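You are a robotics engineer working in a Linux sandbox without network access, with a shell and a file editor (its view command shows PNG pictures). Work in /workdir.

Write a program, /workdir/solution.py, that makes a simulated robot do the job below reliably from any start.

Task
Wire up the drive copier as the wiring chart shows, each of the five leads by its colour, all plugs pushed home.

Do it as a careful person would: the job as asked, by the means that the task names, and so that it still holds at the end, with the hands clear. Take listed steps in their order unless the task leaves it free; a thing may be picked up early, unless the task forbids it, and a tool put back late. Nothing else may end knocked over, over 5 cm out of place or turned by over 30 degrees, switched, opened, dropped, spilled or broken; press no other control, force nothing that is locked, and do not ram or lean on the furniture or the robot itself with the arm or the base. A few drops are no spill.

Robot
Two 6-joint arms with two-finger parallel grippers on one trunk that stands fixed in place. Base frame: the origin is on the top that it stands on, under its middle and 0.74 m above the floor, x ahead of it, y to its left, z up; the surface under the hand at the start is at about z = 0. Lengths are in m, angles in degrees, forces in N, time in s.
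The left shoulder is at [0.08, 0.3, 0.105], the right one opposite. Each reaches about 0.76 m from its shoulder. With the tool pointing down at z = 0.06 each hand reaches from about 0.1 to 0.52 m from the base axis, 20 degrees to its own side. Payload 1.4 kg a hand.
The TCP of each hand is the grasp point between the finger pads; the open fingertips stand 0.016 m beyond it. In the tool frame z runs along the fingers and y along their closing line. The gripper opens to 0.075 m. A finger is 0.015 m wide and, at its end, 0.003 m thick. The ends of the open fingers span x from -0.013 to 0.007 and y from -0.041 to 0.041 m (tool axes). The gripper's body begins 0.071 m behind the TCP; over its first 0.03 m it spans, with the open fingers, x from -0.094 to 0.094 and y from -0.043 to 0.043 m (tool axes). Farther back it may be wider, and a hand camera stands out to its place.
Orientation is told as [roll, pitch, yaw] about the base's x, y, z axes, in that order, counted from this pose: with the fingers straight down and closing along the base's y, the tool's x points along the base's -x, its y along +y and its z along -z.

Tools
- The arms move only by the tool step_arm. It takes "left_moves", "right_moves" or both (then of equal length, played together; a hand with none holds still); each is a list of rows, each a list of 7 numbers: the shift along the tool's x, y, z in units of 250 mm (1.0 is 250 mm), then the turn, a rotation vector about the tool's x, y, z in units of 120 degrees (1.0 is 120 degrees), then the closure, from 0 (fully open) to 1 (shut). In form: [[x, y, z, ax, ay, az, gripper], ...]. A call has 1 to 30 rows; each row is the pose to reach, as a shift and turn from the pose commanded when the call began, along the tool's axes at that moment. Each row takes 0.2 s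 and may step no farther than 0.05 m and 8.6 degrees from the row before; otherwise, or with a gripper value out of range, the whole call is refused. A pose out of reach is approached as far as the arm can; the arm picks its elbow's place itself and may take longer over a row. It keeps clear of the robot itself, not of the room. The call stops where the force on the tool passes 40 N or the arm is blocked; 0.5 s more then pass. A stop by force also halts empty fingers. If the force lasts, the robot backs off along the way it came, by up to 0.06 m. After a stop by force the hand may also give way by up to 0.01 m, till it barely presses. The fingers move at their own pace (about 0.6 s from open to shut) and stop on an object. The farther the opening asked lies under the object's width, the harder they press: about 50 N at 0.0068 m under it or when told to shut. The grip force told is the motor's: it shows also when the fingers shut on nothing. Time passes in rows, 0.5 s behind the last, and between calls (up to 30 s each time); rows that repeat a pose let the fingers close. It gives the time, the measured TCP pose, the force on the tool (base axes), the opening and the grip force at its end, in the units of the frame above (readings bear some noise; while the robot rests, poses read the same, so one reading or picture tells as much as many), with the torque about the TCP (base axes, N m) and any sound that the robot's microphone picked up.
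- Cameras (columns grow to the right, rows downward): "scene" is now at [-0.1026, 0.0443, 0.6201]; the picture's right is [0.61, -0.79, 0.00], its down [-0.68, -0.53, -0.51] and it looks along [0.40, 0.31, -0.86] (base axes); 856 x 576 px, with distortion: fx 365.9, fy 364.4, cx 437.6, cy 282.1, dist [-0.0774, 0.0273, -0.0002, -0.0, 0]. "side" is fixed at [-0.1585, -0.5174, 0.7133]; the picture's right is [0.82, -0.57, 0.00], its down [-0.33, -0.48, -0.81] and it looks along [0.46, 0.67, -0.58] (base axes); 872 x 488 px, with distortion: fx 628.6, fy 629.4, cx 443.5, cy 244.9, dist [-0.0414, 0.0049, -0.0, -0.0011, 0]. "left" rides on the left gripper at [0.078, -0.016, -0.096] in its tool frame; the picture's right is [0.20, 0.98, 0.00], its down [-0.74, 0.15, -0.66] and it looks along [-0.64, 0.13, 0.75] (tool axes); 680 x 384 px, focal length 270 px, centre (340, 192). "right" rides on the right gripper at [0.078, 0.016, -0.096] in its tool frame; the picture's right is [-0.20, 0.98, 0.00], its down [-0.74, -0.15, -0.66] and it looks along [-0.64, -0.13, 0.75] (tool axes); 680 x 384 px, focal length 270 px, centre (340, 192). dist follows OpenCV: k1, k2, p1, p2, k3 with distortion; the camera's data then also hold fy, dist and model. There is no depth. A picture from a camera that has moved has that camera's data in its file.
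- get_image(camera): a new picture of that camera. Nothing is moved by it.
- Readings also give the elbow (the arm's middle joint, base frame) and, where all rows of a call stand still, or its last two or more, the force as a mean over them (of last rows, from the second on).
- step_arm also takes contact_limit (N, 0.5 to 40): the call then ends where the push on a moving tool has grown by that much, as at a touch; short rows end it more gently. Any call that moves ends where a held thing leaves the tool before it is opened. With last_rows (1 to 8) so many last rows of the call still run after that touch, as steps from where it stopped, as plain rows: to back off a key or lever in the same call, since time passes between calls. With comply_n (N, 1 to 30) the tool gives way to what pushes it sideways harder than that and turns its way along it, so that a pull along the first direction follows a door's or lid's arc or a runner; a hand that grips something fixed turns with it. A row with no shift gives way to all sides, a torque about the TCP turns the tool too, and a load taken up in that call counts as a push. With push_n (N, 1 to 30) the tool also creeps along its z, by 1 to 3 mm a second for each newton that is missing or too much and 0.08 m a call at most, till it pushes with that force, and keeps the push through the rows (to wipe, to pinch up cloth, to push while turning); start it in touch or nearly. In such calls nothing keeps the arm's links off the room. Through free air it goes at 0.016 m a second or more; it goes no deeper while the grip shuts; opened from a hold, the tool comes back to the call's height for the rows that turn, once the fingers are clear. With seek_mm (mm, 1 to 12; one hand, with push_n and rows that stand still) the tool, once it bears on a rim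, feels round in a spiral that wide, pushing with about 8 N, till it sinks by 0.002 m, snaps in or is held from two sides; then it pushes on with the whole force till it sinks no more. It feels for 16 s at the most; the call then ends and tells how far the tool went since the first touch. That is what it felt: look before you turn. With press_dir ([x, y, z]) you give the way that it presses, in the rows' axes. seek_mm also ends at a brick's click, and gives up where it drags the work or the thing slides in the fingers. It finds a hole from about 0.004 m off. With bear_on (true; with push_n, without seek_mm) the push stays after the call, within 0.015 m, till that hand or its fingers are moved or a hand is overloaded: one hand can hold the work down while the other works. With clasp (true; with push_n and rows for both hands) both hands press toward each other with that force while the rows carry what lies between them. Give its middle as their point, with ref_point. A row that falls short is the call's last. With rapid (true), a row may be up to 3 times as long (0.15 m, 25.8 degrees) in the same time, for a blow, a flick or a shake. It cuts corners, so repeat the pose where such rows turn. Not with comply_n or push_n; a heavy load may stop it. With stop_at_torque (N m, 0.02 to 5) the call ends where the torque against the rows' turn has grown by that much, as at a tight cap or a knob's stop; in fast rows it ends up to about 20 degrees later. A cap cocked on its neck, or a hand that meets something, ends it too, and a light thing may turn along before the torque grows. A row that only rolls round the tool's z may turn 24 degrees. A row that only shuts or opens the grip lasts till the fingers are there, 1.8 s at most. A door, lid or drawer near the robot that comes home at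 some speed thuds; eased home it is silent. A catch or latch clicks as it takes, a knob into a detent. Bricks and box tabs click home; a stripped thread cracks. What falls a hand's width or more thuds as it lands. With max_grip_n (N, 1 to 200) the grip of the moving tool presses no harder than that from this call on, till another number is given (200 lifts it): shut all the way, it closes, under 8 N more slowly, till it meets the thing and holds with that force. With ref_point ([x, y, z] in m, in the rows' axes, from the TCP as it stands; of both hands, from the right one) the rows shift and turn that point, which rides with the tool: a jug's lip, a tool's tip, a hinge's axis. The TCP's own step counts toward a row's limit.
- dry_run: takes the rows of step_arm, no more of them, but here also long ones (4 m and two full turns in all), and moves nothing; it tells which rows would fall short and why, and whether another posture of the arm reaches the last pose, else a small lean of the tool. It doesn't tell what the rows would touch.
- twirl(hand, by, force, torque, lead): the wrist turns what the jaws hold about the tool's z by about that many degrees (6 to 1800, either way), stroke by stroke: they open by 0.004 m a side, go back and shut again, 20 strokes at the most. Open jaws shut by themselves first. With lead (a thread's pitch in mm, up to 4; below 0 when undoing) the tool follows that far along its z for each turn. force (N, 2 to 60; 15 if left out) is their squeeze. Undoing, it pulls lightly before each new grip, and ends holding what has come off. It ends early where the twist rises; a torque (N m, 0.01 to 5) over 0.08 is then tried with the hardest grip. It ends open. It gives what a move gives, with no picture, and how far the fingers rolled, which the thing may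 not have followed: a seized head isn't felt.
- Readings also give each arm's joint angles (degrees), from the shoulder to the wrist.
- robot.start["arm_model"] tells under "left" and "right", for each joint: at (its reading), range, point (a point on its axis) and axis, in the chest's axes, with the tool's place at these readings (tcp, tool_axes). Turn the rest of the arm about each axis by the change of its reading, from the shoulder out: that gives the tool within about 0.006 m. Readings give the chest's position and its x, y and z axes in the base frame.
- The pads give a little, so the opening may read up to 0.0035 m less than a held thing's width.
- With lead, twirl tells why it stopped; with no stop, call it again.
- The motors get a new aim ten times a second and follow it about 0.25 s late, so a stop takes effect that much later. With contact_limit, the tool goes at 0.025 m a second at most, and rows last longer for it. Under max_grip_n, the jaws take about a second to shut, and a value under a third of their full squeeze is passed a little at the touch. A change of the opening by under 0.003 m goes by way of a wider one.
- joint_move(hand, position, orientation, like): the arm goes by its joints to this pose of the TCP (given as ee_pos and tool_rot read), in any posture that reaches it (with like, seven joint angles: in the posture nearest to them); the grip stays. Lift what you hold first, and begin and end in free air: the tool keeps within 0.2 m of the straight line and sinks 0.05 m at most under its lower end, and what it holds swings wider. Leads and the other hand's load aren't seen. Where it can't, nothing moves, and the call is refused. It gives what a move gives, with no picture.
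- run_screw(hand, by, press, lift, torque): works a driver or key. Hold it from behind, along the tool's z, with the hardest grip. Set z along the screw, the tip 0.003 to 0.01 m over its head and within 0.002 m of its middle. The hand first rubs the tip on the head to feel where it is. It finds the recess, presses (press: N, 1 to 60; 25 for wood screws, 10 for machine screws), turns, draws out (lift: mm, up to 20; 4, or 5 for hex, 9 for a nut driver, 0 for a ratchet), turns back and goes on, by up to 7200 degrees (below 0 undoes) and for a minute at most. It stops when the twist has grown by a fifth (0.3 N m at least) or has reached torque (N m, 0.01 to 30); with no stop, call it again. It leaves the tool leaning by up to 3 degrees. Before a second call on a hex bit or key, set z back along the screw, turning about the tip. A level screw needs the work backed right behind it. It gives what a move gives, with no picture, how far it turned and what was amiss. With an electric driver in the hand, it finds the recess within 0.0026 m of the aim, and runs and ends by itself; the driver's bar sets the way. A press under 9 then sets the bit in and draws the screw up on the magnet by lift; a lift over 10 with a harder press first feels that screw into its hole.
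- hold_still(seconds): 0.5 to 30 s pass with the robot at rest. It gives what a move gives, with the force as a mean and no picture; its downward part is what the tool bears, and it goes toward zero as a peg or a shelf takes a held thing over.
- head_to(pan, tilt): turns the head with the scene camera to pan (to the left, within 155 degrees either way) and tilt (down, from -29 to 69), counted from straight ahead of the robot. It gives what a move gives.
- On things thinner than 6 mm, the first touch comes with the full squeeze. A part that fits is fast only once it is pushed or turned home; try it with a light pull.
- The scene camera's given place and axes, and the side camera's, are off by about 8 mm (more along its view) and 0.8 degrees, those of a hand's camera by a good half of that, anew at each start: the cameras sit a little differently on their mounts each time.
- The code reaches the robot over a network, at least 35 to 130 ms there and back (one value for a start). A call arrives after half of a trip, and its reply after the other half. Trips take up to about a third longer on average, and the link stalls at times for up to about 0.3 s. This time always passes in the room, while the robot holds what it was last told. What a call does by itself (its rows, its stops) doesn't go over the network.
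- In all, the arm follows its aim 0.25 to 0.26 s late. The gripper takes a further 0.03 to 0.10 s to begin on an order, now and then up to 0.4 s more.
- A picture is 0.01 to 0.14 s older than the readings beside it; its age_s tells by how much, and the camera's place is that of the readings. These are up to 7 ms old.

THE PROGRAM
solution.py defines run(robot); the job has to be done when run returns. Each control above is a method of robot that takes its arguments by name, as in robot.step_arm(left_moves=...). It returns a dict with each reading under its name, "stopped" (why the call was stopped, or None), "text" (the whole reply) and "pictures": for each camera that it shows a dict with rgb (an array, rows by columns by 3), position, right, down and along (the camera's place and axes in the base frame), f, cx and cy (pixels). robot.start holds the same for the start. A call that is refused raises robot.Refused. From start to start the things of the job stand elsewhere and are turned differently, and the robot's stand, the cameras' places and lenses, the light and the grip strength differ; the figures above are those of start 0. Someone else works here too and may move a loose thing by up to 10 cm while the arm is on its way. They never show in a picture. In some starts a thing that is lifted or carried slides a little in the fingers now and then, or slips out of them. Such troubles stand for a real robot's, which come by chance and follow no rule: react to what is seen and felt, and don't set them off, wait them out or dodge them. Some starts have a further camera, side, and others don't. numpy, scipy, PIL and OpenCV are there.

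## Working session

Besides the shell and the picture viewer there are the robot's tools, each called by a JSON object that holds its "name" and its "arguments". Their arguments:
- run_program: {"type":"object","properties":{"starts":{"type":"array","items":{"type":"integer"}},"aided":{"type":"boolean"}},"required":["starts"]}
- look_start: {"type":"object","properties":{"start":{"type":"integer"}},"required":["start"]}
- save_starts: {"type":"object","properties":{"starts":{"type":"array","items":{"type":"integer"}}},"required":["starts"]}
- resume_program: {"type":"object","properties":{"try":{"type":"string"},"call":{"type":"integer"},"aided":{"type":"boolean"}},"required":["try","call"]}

Start 0 reads:
time: 0.0
left_ee_pos: [0.3962, 0.2953, 0.1178]
left_tool_rot: [-0.4, 1.1, 0.2]
left_contact_force: [1.1, -0.7, -0.4]
left_moment: [0.01, -0.03, 0.0]
left_opening: 0.0752
left_grip_force: 0.1
left_joint angles: [0.5, 25.3, 0.0, 75.4, 80.4, 89.6, 0.7]
left_elbow: [0.1924, 0.297, 0.3439]
right_ee_pos: [0.3944, -0.295, 0.1244]
right_tool_rot: [0.4, 2.1, -0.1]
right_contact_force: [0.0, -0.5, 0.1]
right_moment: [0.01, -0.02, 0.0]
right_opening: 0.0751
right_grip_force: 0.1
right_joint angles: [0.5, 26.1, 0.0, 73.0, 83.1, 89.5, 0.7]
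right_elbow: [0.195, -0.3009, 0.3415]
chest position: [-0.0001, -0.0001, 0.1049]
chest axes: [[1.0, 0.0, 0.0], [0.0, 1.0, 0.0], [0.0, 0.0, 1.0]]
head pan, tilt: [37.7, 59.5]
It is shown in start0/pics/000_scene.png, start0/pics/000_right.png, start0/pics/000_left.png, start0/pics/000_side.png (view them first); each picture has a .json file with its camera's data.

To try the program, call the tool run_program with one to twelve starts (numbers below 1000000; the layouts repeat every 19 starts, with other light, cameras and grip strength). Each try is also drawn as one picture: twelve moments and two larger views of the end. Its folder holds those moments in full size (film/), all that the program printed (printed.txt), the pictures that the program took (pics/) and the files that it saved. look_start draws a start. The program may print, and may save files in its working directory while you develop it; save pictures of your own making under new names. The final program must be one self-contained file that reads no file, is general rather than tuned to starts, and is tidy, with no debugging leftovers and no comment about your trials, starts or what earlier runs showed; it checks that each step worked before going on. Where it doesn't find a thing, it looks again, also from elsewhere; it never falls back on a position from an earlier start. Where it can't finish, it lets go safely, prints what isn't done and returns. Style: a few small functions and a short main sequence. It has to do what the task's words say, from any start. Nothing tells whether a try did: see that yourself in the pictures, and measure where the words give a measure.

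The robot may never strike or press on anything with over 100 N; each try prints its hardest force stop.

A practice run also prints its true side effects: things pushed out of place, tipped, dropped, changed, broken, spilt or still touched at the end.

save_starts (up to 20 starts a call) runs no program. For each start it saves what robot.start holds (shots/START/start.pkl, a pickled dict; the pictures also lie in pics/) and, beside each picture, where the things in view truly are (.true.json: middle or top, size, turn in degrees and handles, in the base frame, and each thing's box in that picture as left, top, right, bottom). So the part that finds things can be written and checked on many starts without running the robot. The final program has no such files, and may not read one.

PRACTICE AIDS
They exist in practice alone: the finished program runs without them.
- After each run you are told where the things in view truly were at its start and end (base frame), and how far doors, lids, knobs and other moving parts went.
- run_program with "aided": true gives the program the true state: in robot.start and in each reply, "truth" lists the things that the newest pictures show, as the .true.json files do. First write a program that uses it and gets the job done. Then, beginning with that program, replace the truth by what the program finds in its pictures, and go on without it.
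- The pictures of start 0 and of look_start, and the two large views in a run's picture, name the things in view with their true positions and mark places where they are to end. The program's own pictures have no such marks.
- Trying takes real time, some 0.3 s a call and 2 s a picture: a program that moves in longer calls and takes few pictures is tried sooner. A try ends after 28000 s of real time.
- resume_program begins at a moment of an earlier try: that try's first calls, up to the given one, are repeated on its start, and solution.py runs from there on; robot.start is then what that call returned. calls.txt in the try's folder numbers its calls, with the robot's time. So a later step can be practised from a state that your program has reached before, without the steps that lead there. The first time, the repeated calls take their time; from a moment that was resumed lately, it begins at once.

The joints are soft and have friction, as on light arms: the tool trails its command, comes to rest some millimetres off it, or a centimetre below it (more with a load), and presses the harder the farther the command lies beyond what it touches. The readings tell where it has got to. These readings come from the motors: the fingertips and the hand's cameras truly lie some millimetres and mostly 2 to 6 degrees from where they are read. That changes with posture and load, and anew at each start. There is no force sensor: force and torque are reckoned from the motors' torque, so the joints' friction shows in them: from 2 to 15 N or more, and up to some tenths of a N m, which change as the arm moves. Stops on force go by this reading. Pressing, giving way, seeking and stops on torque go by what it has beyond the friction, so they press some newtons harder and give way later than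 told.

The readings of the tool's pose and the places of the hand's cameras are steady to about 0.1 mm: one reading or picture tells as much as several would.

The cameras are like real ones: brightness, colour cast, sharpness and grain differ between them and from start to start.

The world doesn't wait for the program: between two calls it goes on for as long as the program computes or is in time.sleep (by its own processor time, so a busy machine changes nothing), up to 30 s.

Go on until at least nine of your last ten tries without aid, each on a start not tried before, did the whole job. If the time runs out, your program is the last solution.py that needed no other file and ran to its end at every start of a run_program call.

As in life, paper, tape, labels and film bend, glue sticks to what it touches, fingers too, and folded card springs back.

```bash
cd /workdir; ls -laR . | head -50; for f in start0/pics/*.json; do echo $f; cat $f; echo; done; nproc; free -g; python3 -V; pip list 2>/dev/null
```

```text
.:
total 16
drwxr-xr-x  4 agent agent 4096 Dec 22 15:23 .
drwxr-xr-x 22 root  root  4096 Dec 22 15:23 ..
drwxr-xr-x  2 agent agent 4096 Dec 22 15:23 pics
drwxr-xr-x  3 agent agent 4096 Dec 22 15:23 start0

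./pics:
total 8
drwxr-xr-x 2 agent agent 4096 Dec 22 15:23 .
drwxr-xr-x 4 agent agent 4096 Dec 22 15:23 ..

./start0:
total 12
drwxr-xr-x 3 agent agent 4096 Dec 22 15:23 .
drwxr-xr-x 4 agent agent 4096 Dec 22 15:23 ..
drwxr-xr-x 2 agent agent 4096 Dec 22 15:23 pics

./start0/pics:
total 1788
drwxr-xr-x 2 agent agent   4096 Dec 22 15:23 .
drwxr-xr-x 3 agent agent   4096 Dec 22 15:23 ..
-rw-r--r-- 1 agent agent    196 Jan  1  1970 000_left.json
-rw-r--r-- 1 agent agent 364222 Jan  1  1970 000_left.png
-rw-r--r-- 1 agent agent    198 Jan  1  1970 000_right.json
-rw-r--r-- 1 agent agent 302928 Jan  1  1970 000_right.png
-rw-r--r-- 1 agent agent    276 Jan  1  1970 000_scene.json
-rw-r--r-- 1 agent agent 611727 Jan  1  1970 000_scene.png
-rw-r--r-- 1 agent agent    276 Jan  1  1970 000_side.json
-rw-r--r-- 1 agent agent 522684 Jan  1  1970 000_side.png
start0/pics/000_left.json
{"position": [0.3204, 0.279, 0.2161], "right": [-0.2066, 0.9784, -0.0043], "down": [0.75, 0.1612, 0.6414], "along": [0.6284, 0.1293, -0.7671], "f": 270.4, "cx": 340.0, "cy": 192.0, "age_s": 0.025}
start0/pics/000_right.json
{"position": [0.3196, -0.2801, 0.2233], "right": [0.2055, 0.9787, -0.0012], "down": [0.7616, -0.1591, 0.6283], "along": [0.6147, -0.13, -0.778], "f": 270.4, "cx": 340.0, "cy": 192.0, "age_s": 0.031}
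start0/pics/000_scene.json
{"position": [-0.1026, 0.0443, 0.6201], "right": [0.6112, -0.7915, 0.0], "down": [-0.6819, -0.5266, -0.5076], "along": [0.4017, 0.3102, -0.8616], "f": 365.9, "cx": 437.6, "cy": 282.1, "fy": 364.4, "dist": [-0.0774, 0.0273, -0.0002, -0.0, 0], "model": "radial", "age_s": 0.021}
start0/pics/000_side.json
{"position": [-0.1585, -0.5174, 0.7133], "right": [0.8247, -0.5656, 0.0], "down": [-0.3305, -0.4819, -0.8115], "along": [0.459, 0.6692, -0.5843], "f": 628.6, "cx": 443.5, "cy": 244.9, "fy": 629.4, "dist": [-0.0414, 0.0049, -0.0, -0.0011, 0], "model": "radial", "age_s": 0.069}
2
               total        used        free      shared  buff/cache   available
Mem:               3           0           3           0           0           3
Swap:              0           0           0
Python 3.13.15
```

View /workdir/start0/pics/000_scene.png

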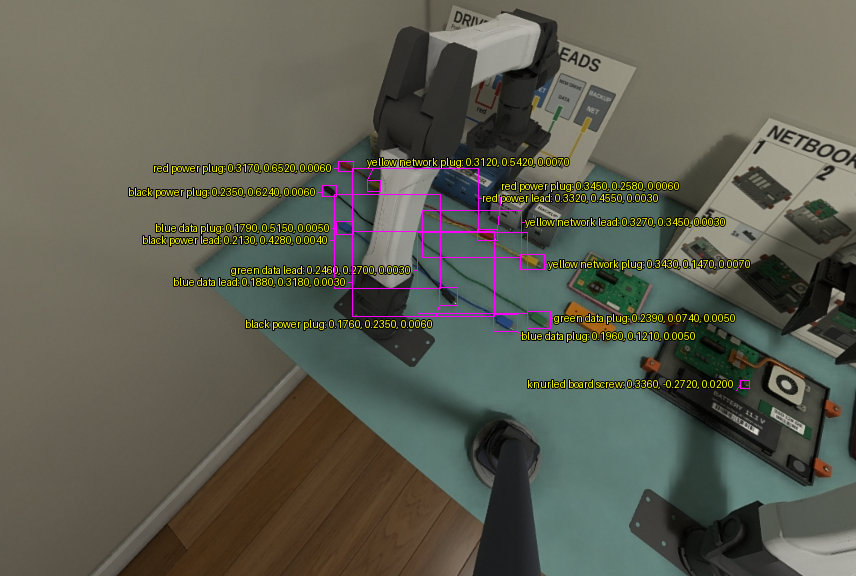

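View /workdir/start0/pics/000_right.png

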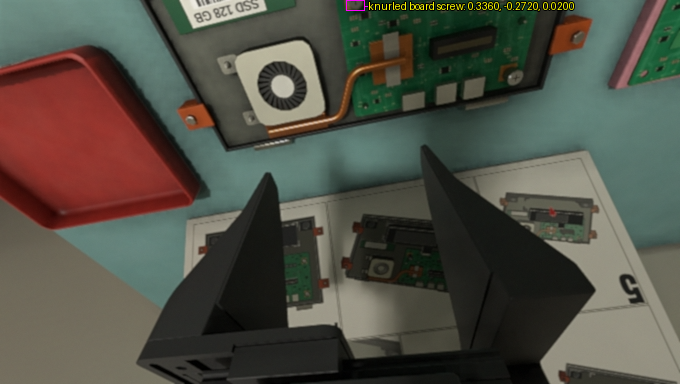

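View /workdir/start0/pics/000_left.png

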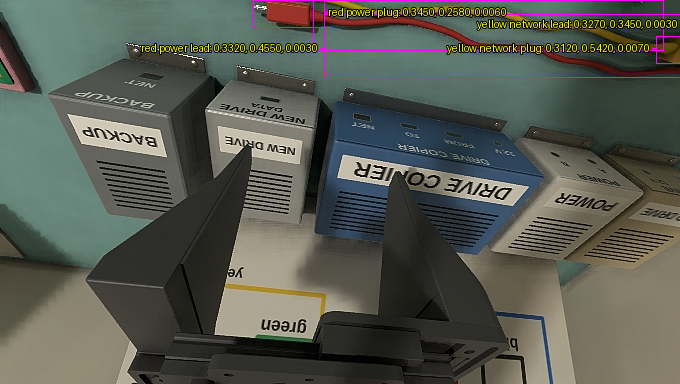

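View /workdir/start0/pics/000_side.png

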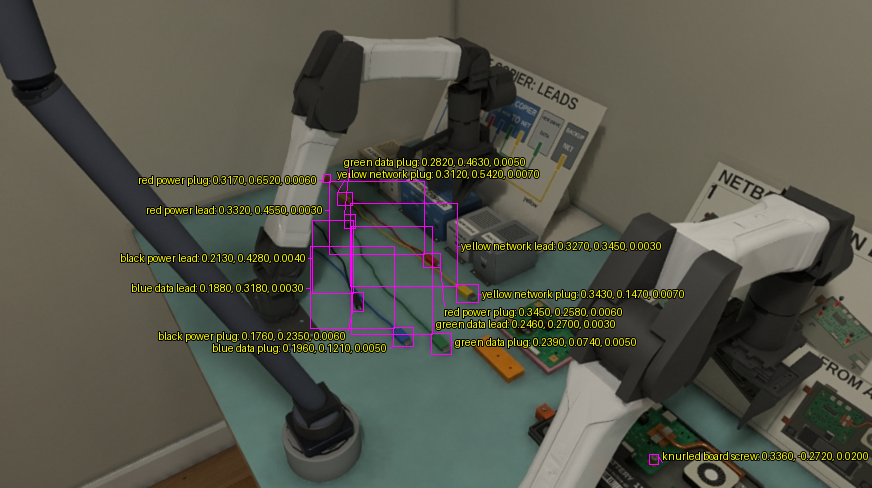

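{"name": "save_starts", "arguments": {"starts": [0,1,2,3,4,5,6,7,8,9,10,11,12,13,14,15,16,17,18]}}

```text
shots/0: start.pkl, pics/000_scene.true.json, pics/000_right.true.json, pics/000_left.true.json, pics/000_side.true.json
shots/1: start.pkl, pics/000_scene.true.json, pics/000_right.true.json, pics/000_left.true.json, pics/000_side.true.json
shots/2: start.pkl, pics/000_scene.true.json, pics/000_right.true.json, pics/000_left.true.json, pics/000_side.true.json
shots/3: start.pkl, pics/000_scene.true.json, pics/000_right.true.json, pics/000_left.true.json, pics/000_side.true.json
shots/4: start.pkl, pics/000_scene.true.json, pics/000_right.true.json, pics/000_left.true.json, pics/000_side.true.json
shots/5: start.pkl, pics/000_scene.true.json, pics/000_right.true.json, pics/000_left.true.json, pics/000_side.true.json
shots/6: start.pkl, pics/000_scene.true.json, pics/000_right.true.json, pics/000_left.true.json, pics/000_side.true.json
shots/7: start.pkl, pics/000_scene.true.json, pics/000_right.true.json, pics/000_left.true.json, pics/000_side.true.json
shots/8: start.pkl, pics/000_scene.true.json, pics/000_right.true.json, pics/000_left.true.json, pics/000_side.true.json
shots/9: start.pkl, pics/000_scene.true.json, pics/000_right.true.json, pics/000_left.true.json, pics/000_side.true.json
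shots/10: start.pkl, pics/000_scene.true.json, pics/000_right.true.json, pics/000_left.true.json, pics/000_side.true.json
shots/11: start.pkl, pics/000_scene.true.json, pics/000_right.true.json, pics/000_left.true.json, pics/000_side.true.json
shots/12: start.pkl, pics/000_scene.true.json, pics/000_right.true.json, pics/000_left.true.json, pics/000_side.true.json
shots/13: start.pkl, pics/000_scene.true.json, pics/000_right.true.json, pics/000_left.true.json, pics/000_side.true.json
shots/14: start.pkl, pics/000_scene.true.json, pics/000_right.true.json, pics/000_left.true.json, pics/000_side.true.json
shots/15: start.pkl, pics/000_scene.true.json, pics/000_right.true.json, pics/000_left.true.json, pics/000_side.true.json
shots/16: start.pkl, pics/000_scene.true.json, pics/000_right.true.json, pics/000_left.true.json, pics/000_side.true.json
shots/17: start.pkl, pics/000_scene.true.json, pics/000_right.true.json, pics/000_left.true.json, pics/000_side.true.json
shots/18: start.pkl, pics/000_scene.true.json, pics/000_right.true.json, pics/000_left.true.json, pics/000_side.true.json
```

```bash
cd /workdir; ls -R shots | head -40; python3 -c "
import numpy, scipy, cv2, PIL; print(numpy.__version__, scipy.__version__, cv2.__version__, PIL.__version__)"; python3 -c "help('modules')" 2>/dev/null | head -100; which gcc g++ cc clang
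```

```text
shots:
0
1
10
11
12
13
14
15
16
17
18
2
3
4
5
6
7
8
9

shots/0:
pics
start.pkl

shots/0/pics:
000_left.json
000_left.png
000_left.true.json
000_right.json
000_right.png
000_right.true.json
000_scene.json
000_scene.png
000_scene.true.json
000_side.json
000_side.png
000_side.true.json

shots/1:
2.3.5 1.16.1 4.12.0 12.3.0

Please wait a moment while I gather a list of all available modules...

OpenGL              _stat               fcntl               readline
PIL                 _statistics         filecmp             reprlib
__future__          _string             fileinput           resource
__hello__           _strptime           fnmatch             rlcompleter
__phello__          _struct             fractions           robot_link
_abc                _suggestions        fsspec              runpy
_aix_support        _symtable           ftplib              sched
_android_support    _sysconfig          functools           scipy
_apple_support      _sysconfigdata__linux_x86_64-linux-gnu gc                  secrets
_ast                _testbuffer         genericpath         select
_asyncio            _testcapi           getopt              selectors
_bisect             _testclinic         getpass             shelve
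_blake2             _testclinic_limited gettext             shlex
_bz2                _testexternalinspection glfw                shutil
_codecs             _testimportmultiple glob                signal
_codecs_cn          _testinternalcapi   graphlib            site
_codecs_hk          _testlimitedcapi    grp                 smtplib
_codecs_iso2022     _testmultiphase     gzip                socket
_codecs_jp          _testsinglephase    hashlib             socketserver
_codecs_kr          _thread             heapq               sqlite3
_codecs_tw          _threading_local    hmac                sre_compile
_collections        _tokenize           html                sre_constants
_collections_abc    _tracemalloc        http                sre_parse
_colorize           _typing             idlelib             ssl
_compat_pickle      _uuid               imaplib             stat
_compression        _warnings           importlib           statistics
_contextvars        _weakref            importlib_resources string
_csv                _weakrefset         inspect             stringprep
_ctypes             _xxtestfuzz         io                  struct
_ctypes_test        _zoneinfo           ipaddress           subprocess
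_curses             abc                 itertools           symtable
_curses_panel       absl                json                sys
_datetime           antigravity         keyword             sysconfig
_dbm                argparse            linecache           syslog
_decimal            array               locale              tabnanny
_elementtree        ast                 logging             tarfile
_functools          asyncio             lzma                tempfile
_gdbm               atexit              mailbox             termios
_hashlib            base64              marshal             test
_heapq              bdb                 math                textwrap
_imp                binascii            mimetypes           this
_interpchannels     bisect              mmap                threading
_interpqueues       builtins            modulefinder        time
_interpreters       bz2                 mujoco              timeit
_io                 cProfile            multiprocessing     tkinter
_ios_support        calendar            netrc               token
_json               cmath               ntpath              tokenize
_locale             cmd                 nturl2path          tomllib
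_lsprof             code                numbers             trace
_lzma               codecs              numpy               traceback
_markupbase         codeop              opcode              tracemalloc
_md5                collections         operator            tty
_multibytecodec     colorsys            optparse            turtle
_multiprocessing    compileall          os                  turtledemo
_opcode             concurrent          pathlib             types
_opcode_metadata    configparser        pdb                 typing
_operator           contextlib          pickle              typing_extensions
_osx_support        contextvars         pickletools         unicodedata
_pickle             copy                pkgutil             unittest
_posixshmem         copyreg             platform            urllib
_posixsubprocess    csv                 plistlib            uuid
_py_abc             ctypes              poplib              venv
_pydatetime         curses              posix               warnings
_pydecimal          cv2                 posixpath           wave
_pyio               dataclasses         pprint              weakref
_pylong             datetime            profile             webbrowser
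_pyrepl             dbm                 pstats              wsgiref
_queue              decimal             pty                 xml
_random             difflib             pwd                 xmlrpc
_sha1               dis                 py_compile          xxlimited
_sha2               doctest             pyclbr              xxlimited_35
_sha3               email               pydoc               xxsubtype
_signal             encodings           pydoc_data          zipapp
_sitebuiltins       ensurepip           pyexpat             zipfile
_socket             enum                queue               zipimport
_sqlite3            errno               quopri              zipp
_sre                etils               random              zlib
_ssl                faulthandler        re                  zoneinfo

Enter any module name to get more help.  Or, type "modules spam" to search
for modules whose name or summary contain the string "spam".
which: no gcc in (/usr/local/sbin:/usr/local/bin:/usr/sbin:/usr/bin:/sbin:/bin)
which: no g++ in (/usr/local/sbin:/usr/local/bin:/usr/sbin:/usr/bin:/sbin:/bin)
which: no cc in (/usr/local/sbin:/usr/local/bin:/usr/sbin:/usr/bin:/sbin:/bin)
which: no clang in (/usr/local/sbin:/usr/local/bin:/usr/sbin:/usr/bin:/sbin:/bin)
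```

```bash
cd /workdir; cat shots/0/pics/000_scene.true.json; echo; echo; cat shots/0/pics/000_left.true.json; echo; python3 -c "
import pickle
s=pickle.load(open('shots/0/start.pkl','rb'))
for k,v in s.items():
    if k=='pictures':
        for c,p in v.items(): print(c,{a:(b if a!='rgb' else b.shape) for a,b in p.items()})
    else: print(k,':',v)
"
```

```text
{"time_s": 0.0, "things": [{"name": "yellow network lead", "centre": [0.327, 0.345, 0.003], "corners": [[0.341, 0.17, 0.007], [0.341, 0.17, 0.007], [0.313, 0.519, 0.007], [0.313, 0.519, 0.007]], "top_z": 0.007, "box": [422, 210, 521, 257]}, {"name": "yellow network plug", "centre": [0.312, 0.542, 0.007], "size": [0.015, 0.013, 0.048], "yaw": 5.0, "tilt": 90, "foot_top_z": [0.0, 0.013], "box": [367, 180, 380, 191]}, {"name": "yellow network plug", "centre": [0.343, 0.147, 0.007], "size": [0.015, 0.013, 0.048], "yaw": -175.0, "tilt": 90, "foot_top_z": [0.0, 0.013], "box": [520, 254, 544, 269]}, {"name": "red power lead", "centre": [0.332, 0.455, 0.003], "corners": [[0.344, 0.281, 0.006], [0.344, 0.281, 0.006], [0.319, 0.63, 0.006], [0.319, 0.63, 0.006]], "top_z": 0.006, "box": [352, 168, 478, 231]}, {"name": "red power plug", "centre": [0.317, 0.652, 0.006], "size": [0.012, 0.012, 0.046], "yaw": 4.0, "tilt": 90, "foot_top_z": [0.0, 0.012], "box": [338, 161, 353, 171]}, {"name": "red power plug", "centre": [0.345, 0.258, 0.006], "size": [0.012, 0.012, 0.046], "yaw": -176.0, "tilt": 90, "foot_top_z": [0.0, 0.012], "box": [477, 229, 497, 240]}, {"name": "green data lead", "centre": [0.246, 0.27, 0.003], "corners": [[0.239, 0.096, 0.005], [0.275, 0.442, 0.005], [0.275, 0.442, 0.005], [0.239, 0.096, 0.005]], "top_z": 0.005, "box": [417, 232, 527, 313]}, {"name": "green data plug", "centre": [0.282, 0.463, 0.005], "size":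 [0.017, 0.01, 0.046], "yaw": -18.0, "tilt": 90, "foot_top_z": [0.0, 0.01]}, {"name": "green data plug", "centre": [0.239, 0.074, 0.005], "size": [0.017, 0.01, 0.046], "yaw": 180.0, "tilt": 90, "foot_top_z": [0.0, 0.01], "box": [527, 311, 550, 328]}, {"name": "black power lead", "centre": [0.213, 0.428, 0.004], "corners": [[0.181, 0.257, 0.007], [0.234, 0.602, 0.006], [0.234, 0.602, 0.006], [0.181, 0.257, 0.007]], "top_z": 0.007, "box": [334, 194, 440, 288]}, {"name": "black power plug", "centre": [0.235, 0.624, 0.006], "size": [0.012, 0.012, 0.046], "yaw": -3.0, "tilt": 90, "foot_top_z": [0.0, 0.012], "box": [322, 185, 336, 196]}, {"name": "black power plug", "centre": [0.176, 0.235, 0.006], "size": [0.012, 0.012, 0.046], "yaw": 168.0, "tilt": 89, "foot_top_z": [0.0, 0.013], "box": [439, 287, 457, 305]}, {"name": "blue data lead", "centre": [0.188, 0.318, 0.003], "corners": [[0.195, 0.143, 0.005], [0.195, 0.143, 0.005], [0.18, 0.493, 0.005], [0.18, 0.493, 0.005]], "top_z": 0.005, "box": [352, 231, 494, 316]}, {"name": "blue data plug", "centre": [0.179, 0.515, 0.005], "size": [0.017, 0.01, 0.046], "yaw": 2.0, "tilt": 90, "foot_top_z": [0.0, 0.01], "box": [336, 221, 353, 234]}, {"name": "blue data plug", "centre": [0.196, 0.121, 0.005], "size": [0.017, 0.01, 0.046], "yaw": -178.0, "tilt": 90, "foot_top_z": [0.0, 0.01], "box": [493, 314, 517, 331]}, {"name": "knurled board screw", "centre": [0.336, -0.272, 0.02], "size": [0.01, 0.01, 0.018], "yaw": -90.0, "tilt": 0, "foot_top_z": [0.011, 0.028], "box": [740, 380, 749, 388]}]}

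{"time_s": 0.0, "things": [{"name": "yellow network lead", "centre": [0.327, 0.345, 0.003], "corners": [[0.341, 0.17, 0.007], [0.341, 0.17, 0.007], [0.313, 0.519, 0.007], [0.313, 0.519, 0.007]], "top_z": 0.007, "box": [313, 0, 663, 50]}, {"name": "yellow network plug", "centre": [0.312, 0.542, 0.007], "size": [0.015, 0.013, 0.048], "yaw": 5.0, "tilt": 90, "foot_top_z": [0.0, 0.013], "box": [656, 36, 680, 63]}, {"name": "yellow network plug", "centre": [0.343, 0.147, 0.007], "size": [0.015, 0.013, 0.048], "yaw": -175.0, "tilt": 90, "foot_top_z": [0.0, 0.013]}, {"name": "red power lead", "centre": [0.332, 0.455, 0.003], "corners": [[0.344, 0.281, 0.006], [0.344, 0.281, 0.006], [0.319, 0.63, 0.006], [0.319, 0.63, 0.006]], "top_z": 0.006, "box": [324, 14, 680, 77]}, {"name": "red power plug", "centre": [0.317, 0.652, 0.006], "size": [0.012, 0.012, 0.046], "yaw": 4.0, "tilt": 90, "foot_top_z": [0.0, 0.012]}, {"name": "red power plug", "centre": [0.345, 0.258, 0.006], "size": [0.012, 0.012, 0.046], "yaw": -176.0, "tilt": 90, "foot_top_z": [0.0, 0.012], "box": [253, 0, 324, 27]}, {"name": "green data lead", "centre": [0.246, 0.27, 0.003], "corners": [[0.239, 0.096, 0.005], [0.275, 0.442, 0.005], [0.275, 0.442, 0.005], [0.239, 0.096, 0.005]], "top_z": 0.005}, {"name": "green data plug", "centre": [0.282, 0.463, 0.005], "size": [0.017, 0.01, 0.046], "yaw": -18.0, "tilt": 90, "foot_top_z": [0.0, 0.01]}, {"name": "green data plug", "centre": [0.239, 0.074, 0.005], "size": [0.017, 0.01, 0.046], "yaw": 180.0, "tilt": 90, "foot_top_z": [0.0, 0.01]}, {"name": "black power lead", "centre": [0.213, 0.428, 0.004], "corners": [[0.181, 0.257, 0.007], [0.234, 0.602, 0.006], [0.234, 0.602, 0.006], [0.181, 0.257, 0.007]], "top_z": 0.007}, {"name": "black power plug", "centre": [0.235, 0.624, 0.006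], "size": [0.012, 0.012, 0.046], "yaw": -3.0, "tilt": 90, "foot_top_z": [0.0, 0.012]}, {"name": "black power plug", "centre": [0.176, 0.235, 0.006], "size": [0.012, 0.012, 0.046], "yaw": 168.0, "tilt": 89, "foot_top_z": [0.0, 0.013]}, {"name": "blue data lead", "centre": [0.188, 0.318, 0.003], "corners": [[0.195, 0.143, 0.005], [0.195, 0.143, 0.005], [0.18, 0.493, 0.005], [0.18, 0.493, 0.005]], "top_z": 0.005}, {"name": "blue data plug", "centre": [0.179, 0.515, 0.005], "size": [0.017, 0.01, 0.046], "yaw": 2.0, "tilt": 90, "foot_top_z": [0.0, 0.01]}, {"name": "blue data plug", "centre": [0.196, 0.121, 0.005], "size": [0.017, 0.01, 0.046], "yaw": -178.0, "tilt": 90, "foot_top_z": [0.0, 0.01]}, {"name": "knurled board screw", "centre": [0.336, -0.272, 0.02], "size": [0.01, 0.01, 0.018], "yaw": -90.0, "tilt": 0, "foot_top_z": [0.011, 0.028]}]}
stopped : None
text : time: 0.0
left_ee_pos: [0.3962, 0.2953, 0.1178]
left_tool_rot: [-0.4, 1.1, 0.2]
left_contact_force: [1.1, -0.7, -0.4]
left_moment: [0.01, -0.03, 0.0]
left_opening: 0.0752
left_grip_force: 0.1
left_joint angles: [0.5, 25.3, 0.0, 75.4, 80.4, 89.6, 0.7]
left_elbow: [0.1924, 0.297, 0.3439]
right_ee_pos: [0.3944, -0.295, 0.1244]
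right_tool_rot: [0.4, 2.1, -0.1]
right_contact_force: [0.0, -0.5, 0.1]
right_moment: [0.01, -0.02, 0.0]
right_opening: 0.0751
right_grip_force: 0.1
right_joint angles: [0.5, 26.1, 0.0, 73.0, 83.1, 89.5, 0.7]
right_elbow: [0.195, -0.3009, 0.3415]
chest position: [-0.0001, -0.0001, 0.1049]
chest axes: [[1.0, 0.0, 0.0], [0.0, 1.0, 0.0], [0.0, 0.0, 1.0]]
head pan, tilt: [37.7, 59.5]
time : 0.0
left_ee_pos : [0.3962, 0.2953, 0.1178]
left_tool_rot : [-0.4, 1.1, 0.2]
left_contact_force : [1.1, -0.7, -0.4]
left_moment : [0.01, -0.03, 0.0]
left_opening : 0.0752
left_grip_force : 0.1
left_joint angles : [0.5, 25.3, 0.0, 75.4, 80.4, 89.6, 0.7]
left_elbow : [0.1924, 0.297, 0.3439]
right_ee_pos : [0.3944, -0.295, 0.1244]
right_tool_rot : [0.4, 2.1, -0.1]
right_contact_force : [0.0, -0.5, 0.1]
right_moment : [0.01, -0.02, 0.0]
right_opening : 0.0751
right_grip_force : 0.1
right_joint angles : [0.5, 26.1, 0.0, 73.0, 83.1, 89.5, 0.7]
right_elbow : [0.195, -0.3009, 0.3415]
chest position : [-0.0001, -0.0001, 0.1049]
chest axes : [[1.0, 0.0, 0.0], [0.0, 1.0, 0.0], [0.0, 0.0, 1.0]]
head pan, tilt : [37.7, 59.5]
scene {'position': array([-0.1026,  0.0443,  0.6201]), 'right': array([ 0.6112, -0.7915,  0.    ]), 'down': array([-0.6819, -0.5266, -0.5076]), 'along': array([ 0.4017,  0.3102, -0.8616]), 'f': 365.9, 'cx': 437.6, 'cy': 282.1, 'fy': 364.4, 'dist': array([-0.0774,  0.0273, -0.0002, -0.    ,  0.    ]), 'model': 'radial', 'age_s': 0.021, 'rgb': (576, 856, 3)}
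right {'position': array([ 0.3196, -0.2801,  0.2233]), 'right': array([ 0.2055,  0.9787, -0.0012]), 'down': array([ 0.7616, -0.1591,  0.6283]), 'along': array([ 0.6147, -0.13  , -0.778 ]), 'f': 270.4, 'cx': 340.0, 'cy': 192.0, 'age_s': 0.031, 'rgb': (384, 680, 3)}
left {'position': array([0.3204, 0.279 , 0.2161]), 'right': array([-0.2066,  0.9784, -0.0043]), 'down': array([0.75  , 0.1612, 0.6414]), 'along': array([ 0.6284,  0.1293, -0.7671]), 'f': 270.4, 'cx': 340.0, 'cy': 192.0, 'age_s': 0.025, 'rgb': (384, 680, 3)}
side {'position': array([-0.1585, -0.5174,  0.7133]), 'right': array([ 0.8247, -0.5656,  0.    ]), 'down': array([-0.3305, -0.4819, -0.8115]), 'along': array([ 0.459 ,  0.6692, -0.5843]), 'f': 628.6, 'cx': 443.5, 'cy': 244.9, 'fy': 629.4, 'dist': array([-0.0414,  0.0049, -0.    , -0.0011,  0.    ]), 'model': 'radial', 'age_s': 0.069, 'rgb': (488, 872, 3)}
arm_model : {'left': {'at': [0.5, 25.33, 0.0, 75.35, 80.43, 89.6, 0.74], 'range': [[-148.0, 173.0], [-88.0, 118.0], [0.0, 0.0], [2.0, 175.0], [-88.0, 88.0], [2.0, 178.0], [-118.0, 118.0]], 'point': [[0.06, 0.3, -0.0409], [0.08, 0.2998, 0.0], [0.08, 0.2998, 0.0], [0.1929, 0.2988, 0.2387], [0.4448, 0.2966, 0.2522], [0.4829, 0.2963, 0.1774], [0.4427, 0.2964, 0.1429]], 'axis': [[0.0, 0.0, -1.0], [0.0087, 1.0, 0.0], [0.0, 0.0, 0.0], [0.0087, 1.0, 0.0], [0.0087, 1.0, 0.0], [0.9998, -0.0087, -0.0194], [0.0195, 0.0069, 0.9998]], 'slides': [False, False, False, False, False, False, False], 'tcp': [0.3961, 0.2953, 0.0128], 'tool_axes': [[-0.9998, -0.0042, 0.0195], [-0.0043, 1.0, -0.0068], [-0.0195, -0.0069, -0.9998]]}, 'right': {'at': [0.54, 26.07, 0.0, 73.0, 83.06, 89.53, 0.67], 'range': [[-148.0, 173.0], [-88.0, 118.0], [0.0, 0.0], [2.0, 175.0], [-88.0, 88.0], [2.0, 178.0], [-118.0, 118.0]], 'point': [[0.06, -0.3,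 -0.0409], [0.08, -0.2998, 0.0], [0.08, -0.2998, 0.0], [0.196, -0.2987, 0.2372], [0.4474, -0.2963, 0.2578], [0.4841, -0.296, 0.1824], [0.4433, -0.2961, 0.1486]], 'axis': [[0.0, 0.0, 1.0], [-0.0095, 1.0, 0.0], [0.0, 0.0, 0.0], [-0.0095, 1.0, 0.0], [-0.0095, 1.0, 0.0], [-0.9993, -0.0095, 0.0372], [-0.0372, 0.0078, -0.9993]], 'slides': [False, False, False, False, False, False, False], 'tcp': [0.3945, -0.295, 0.0193], 'tool_axes': [[-0.9993, 0.0023, 0.0372], [0.0026, 1.0, 0.0077], [-0.0372, 0.0078, -0.9993]]}}
```

View /workdir/shots/0/pics/000_scene.png

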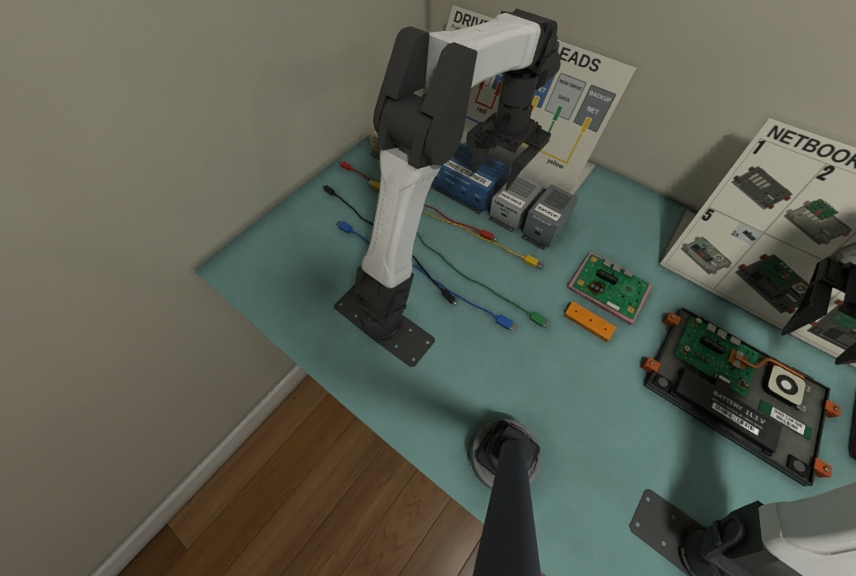

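```bash
cd /workdir; mkdir -p dev view; cat > dev/mont.py <<'E'
import cv2, numpy as np
def montage(ims, cols, size=None, labels=None):
    out=[]
    for i,im in enumerate(ims):
        if isinstance(im,str): im=cv2.imread(im)
        if size: im=cv2.resize(im,size,interpolation=cv2.INTER_AREA if size[0]<im.shape[1] else cv2.INTER_CUBIC)
        im=im.copy()
        if labels: cv2.putText(im,str(labels[i]),(4,16),0,0.55,(0,255,255),2)
        out.append(im)
    while len(out)%cols: out.append(np.zeros_like(out[0]))
    return np.vstack([np.hstack(out[i:i+cols]) for i in range(0,len(out),cols)])
E
python3 -c "
import sys; sys.path.insert(0,'dev')
from mont import *
cv2.imwrite('view/a.png',montage([f'shots/{i}/pics/000_scene.png' for i in range(1,10)],3,(642,432),list(range(1,10))))
cv2.imwrite('view/b.png',montage([f'shots/{i}/pics/000_scene.png' for i in range(10,19)],3,(642,432),list(range(10,19))))
"
```

```text
(no output)
```

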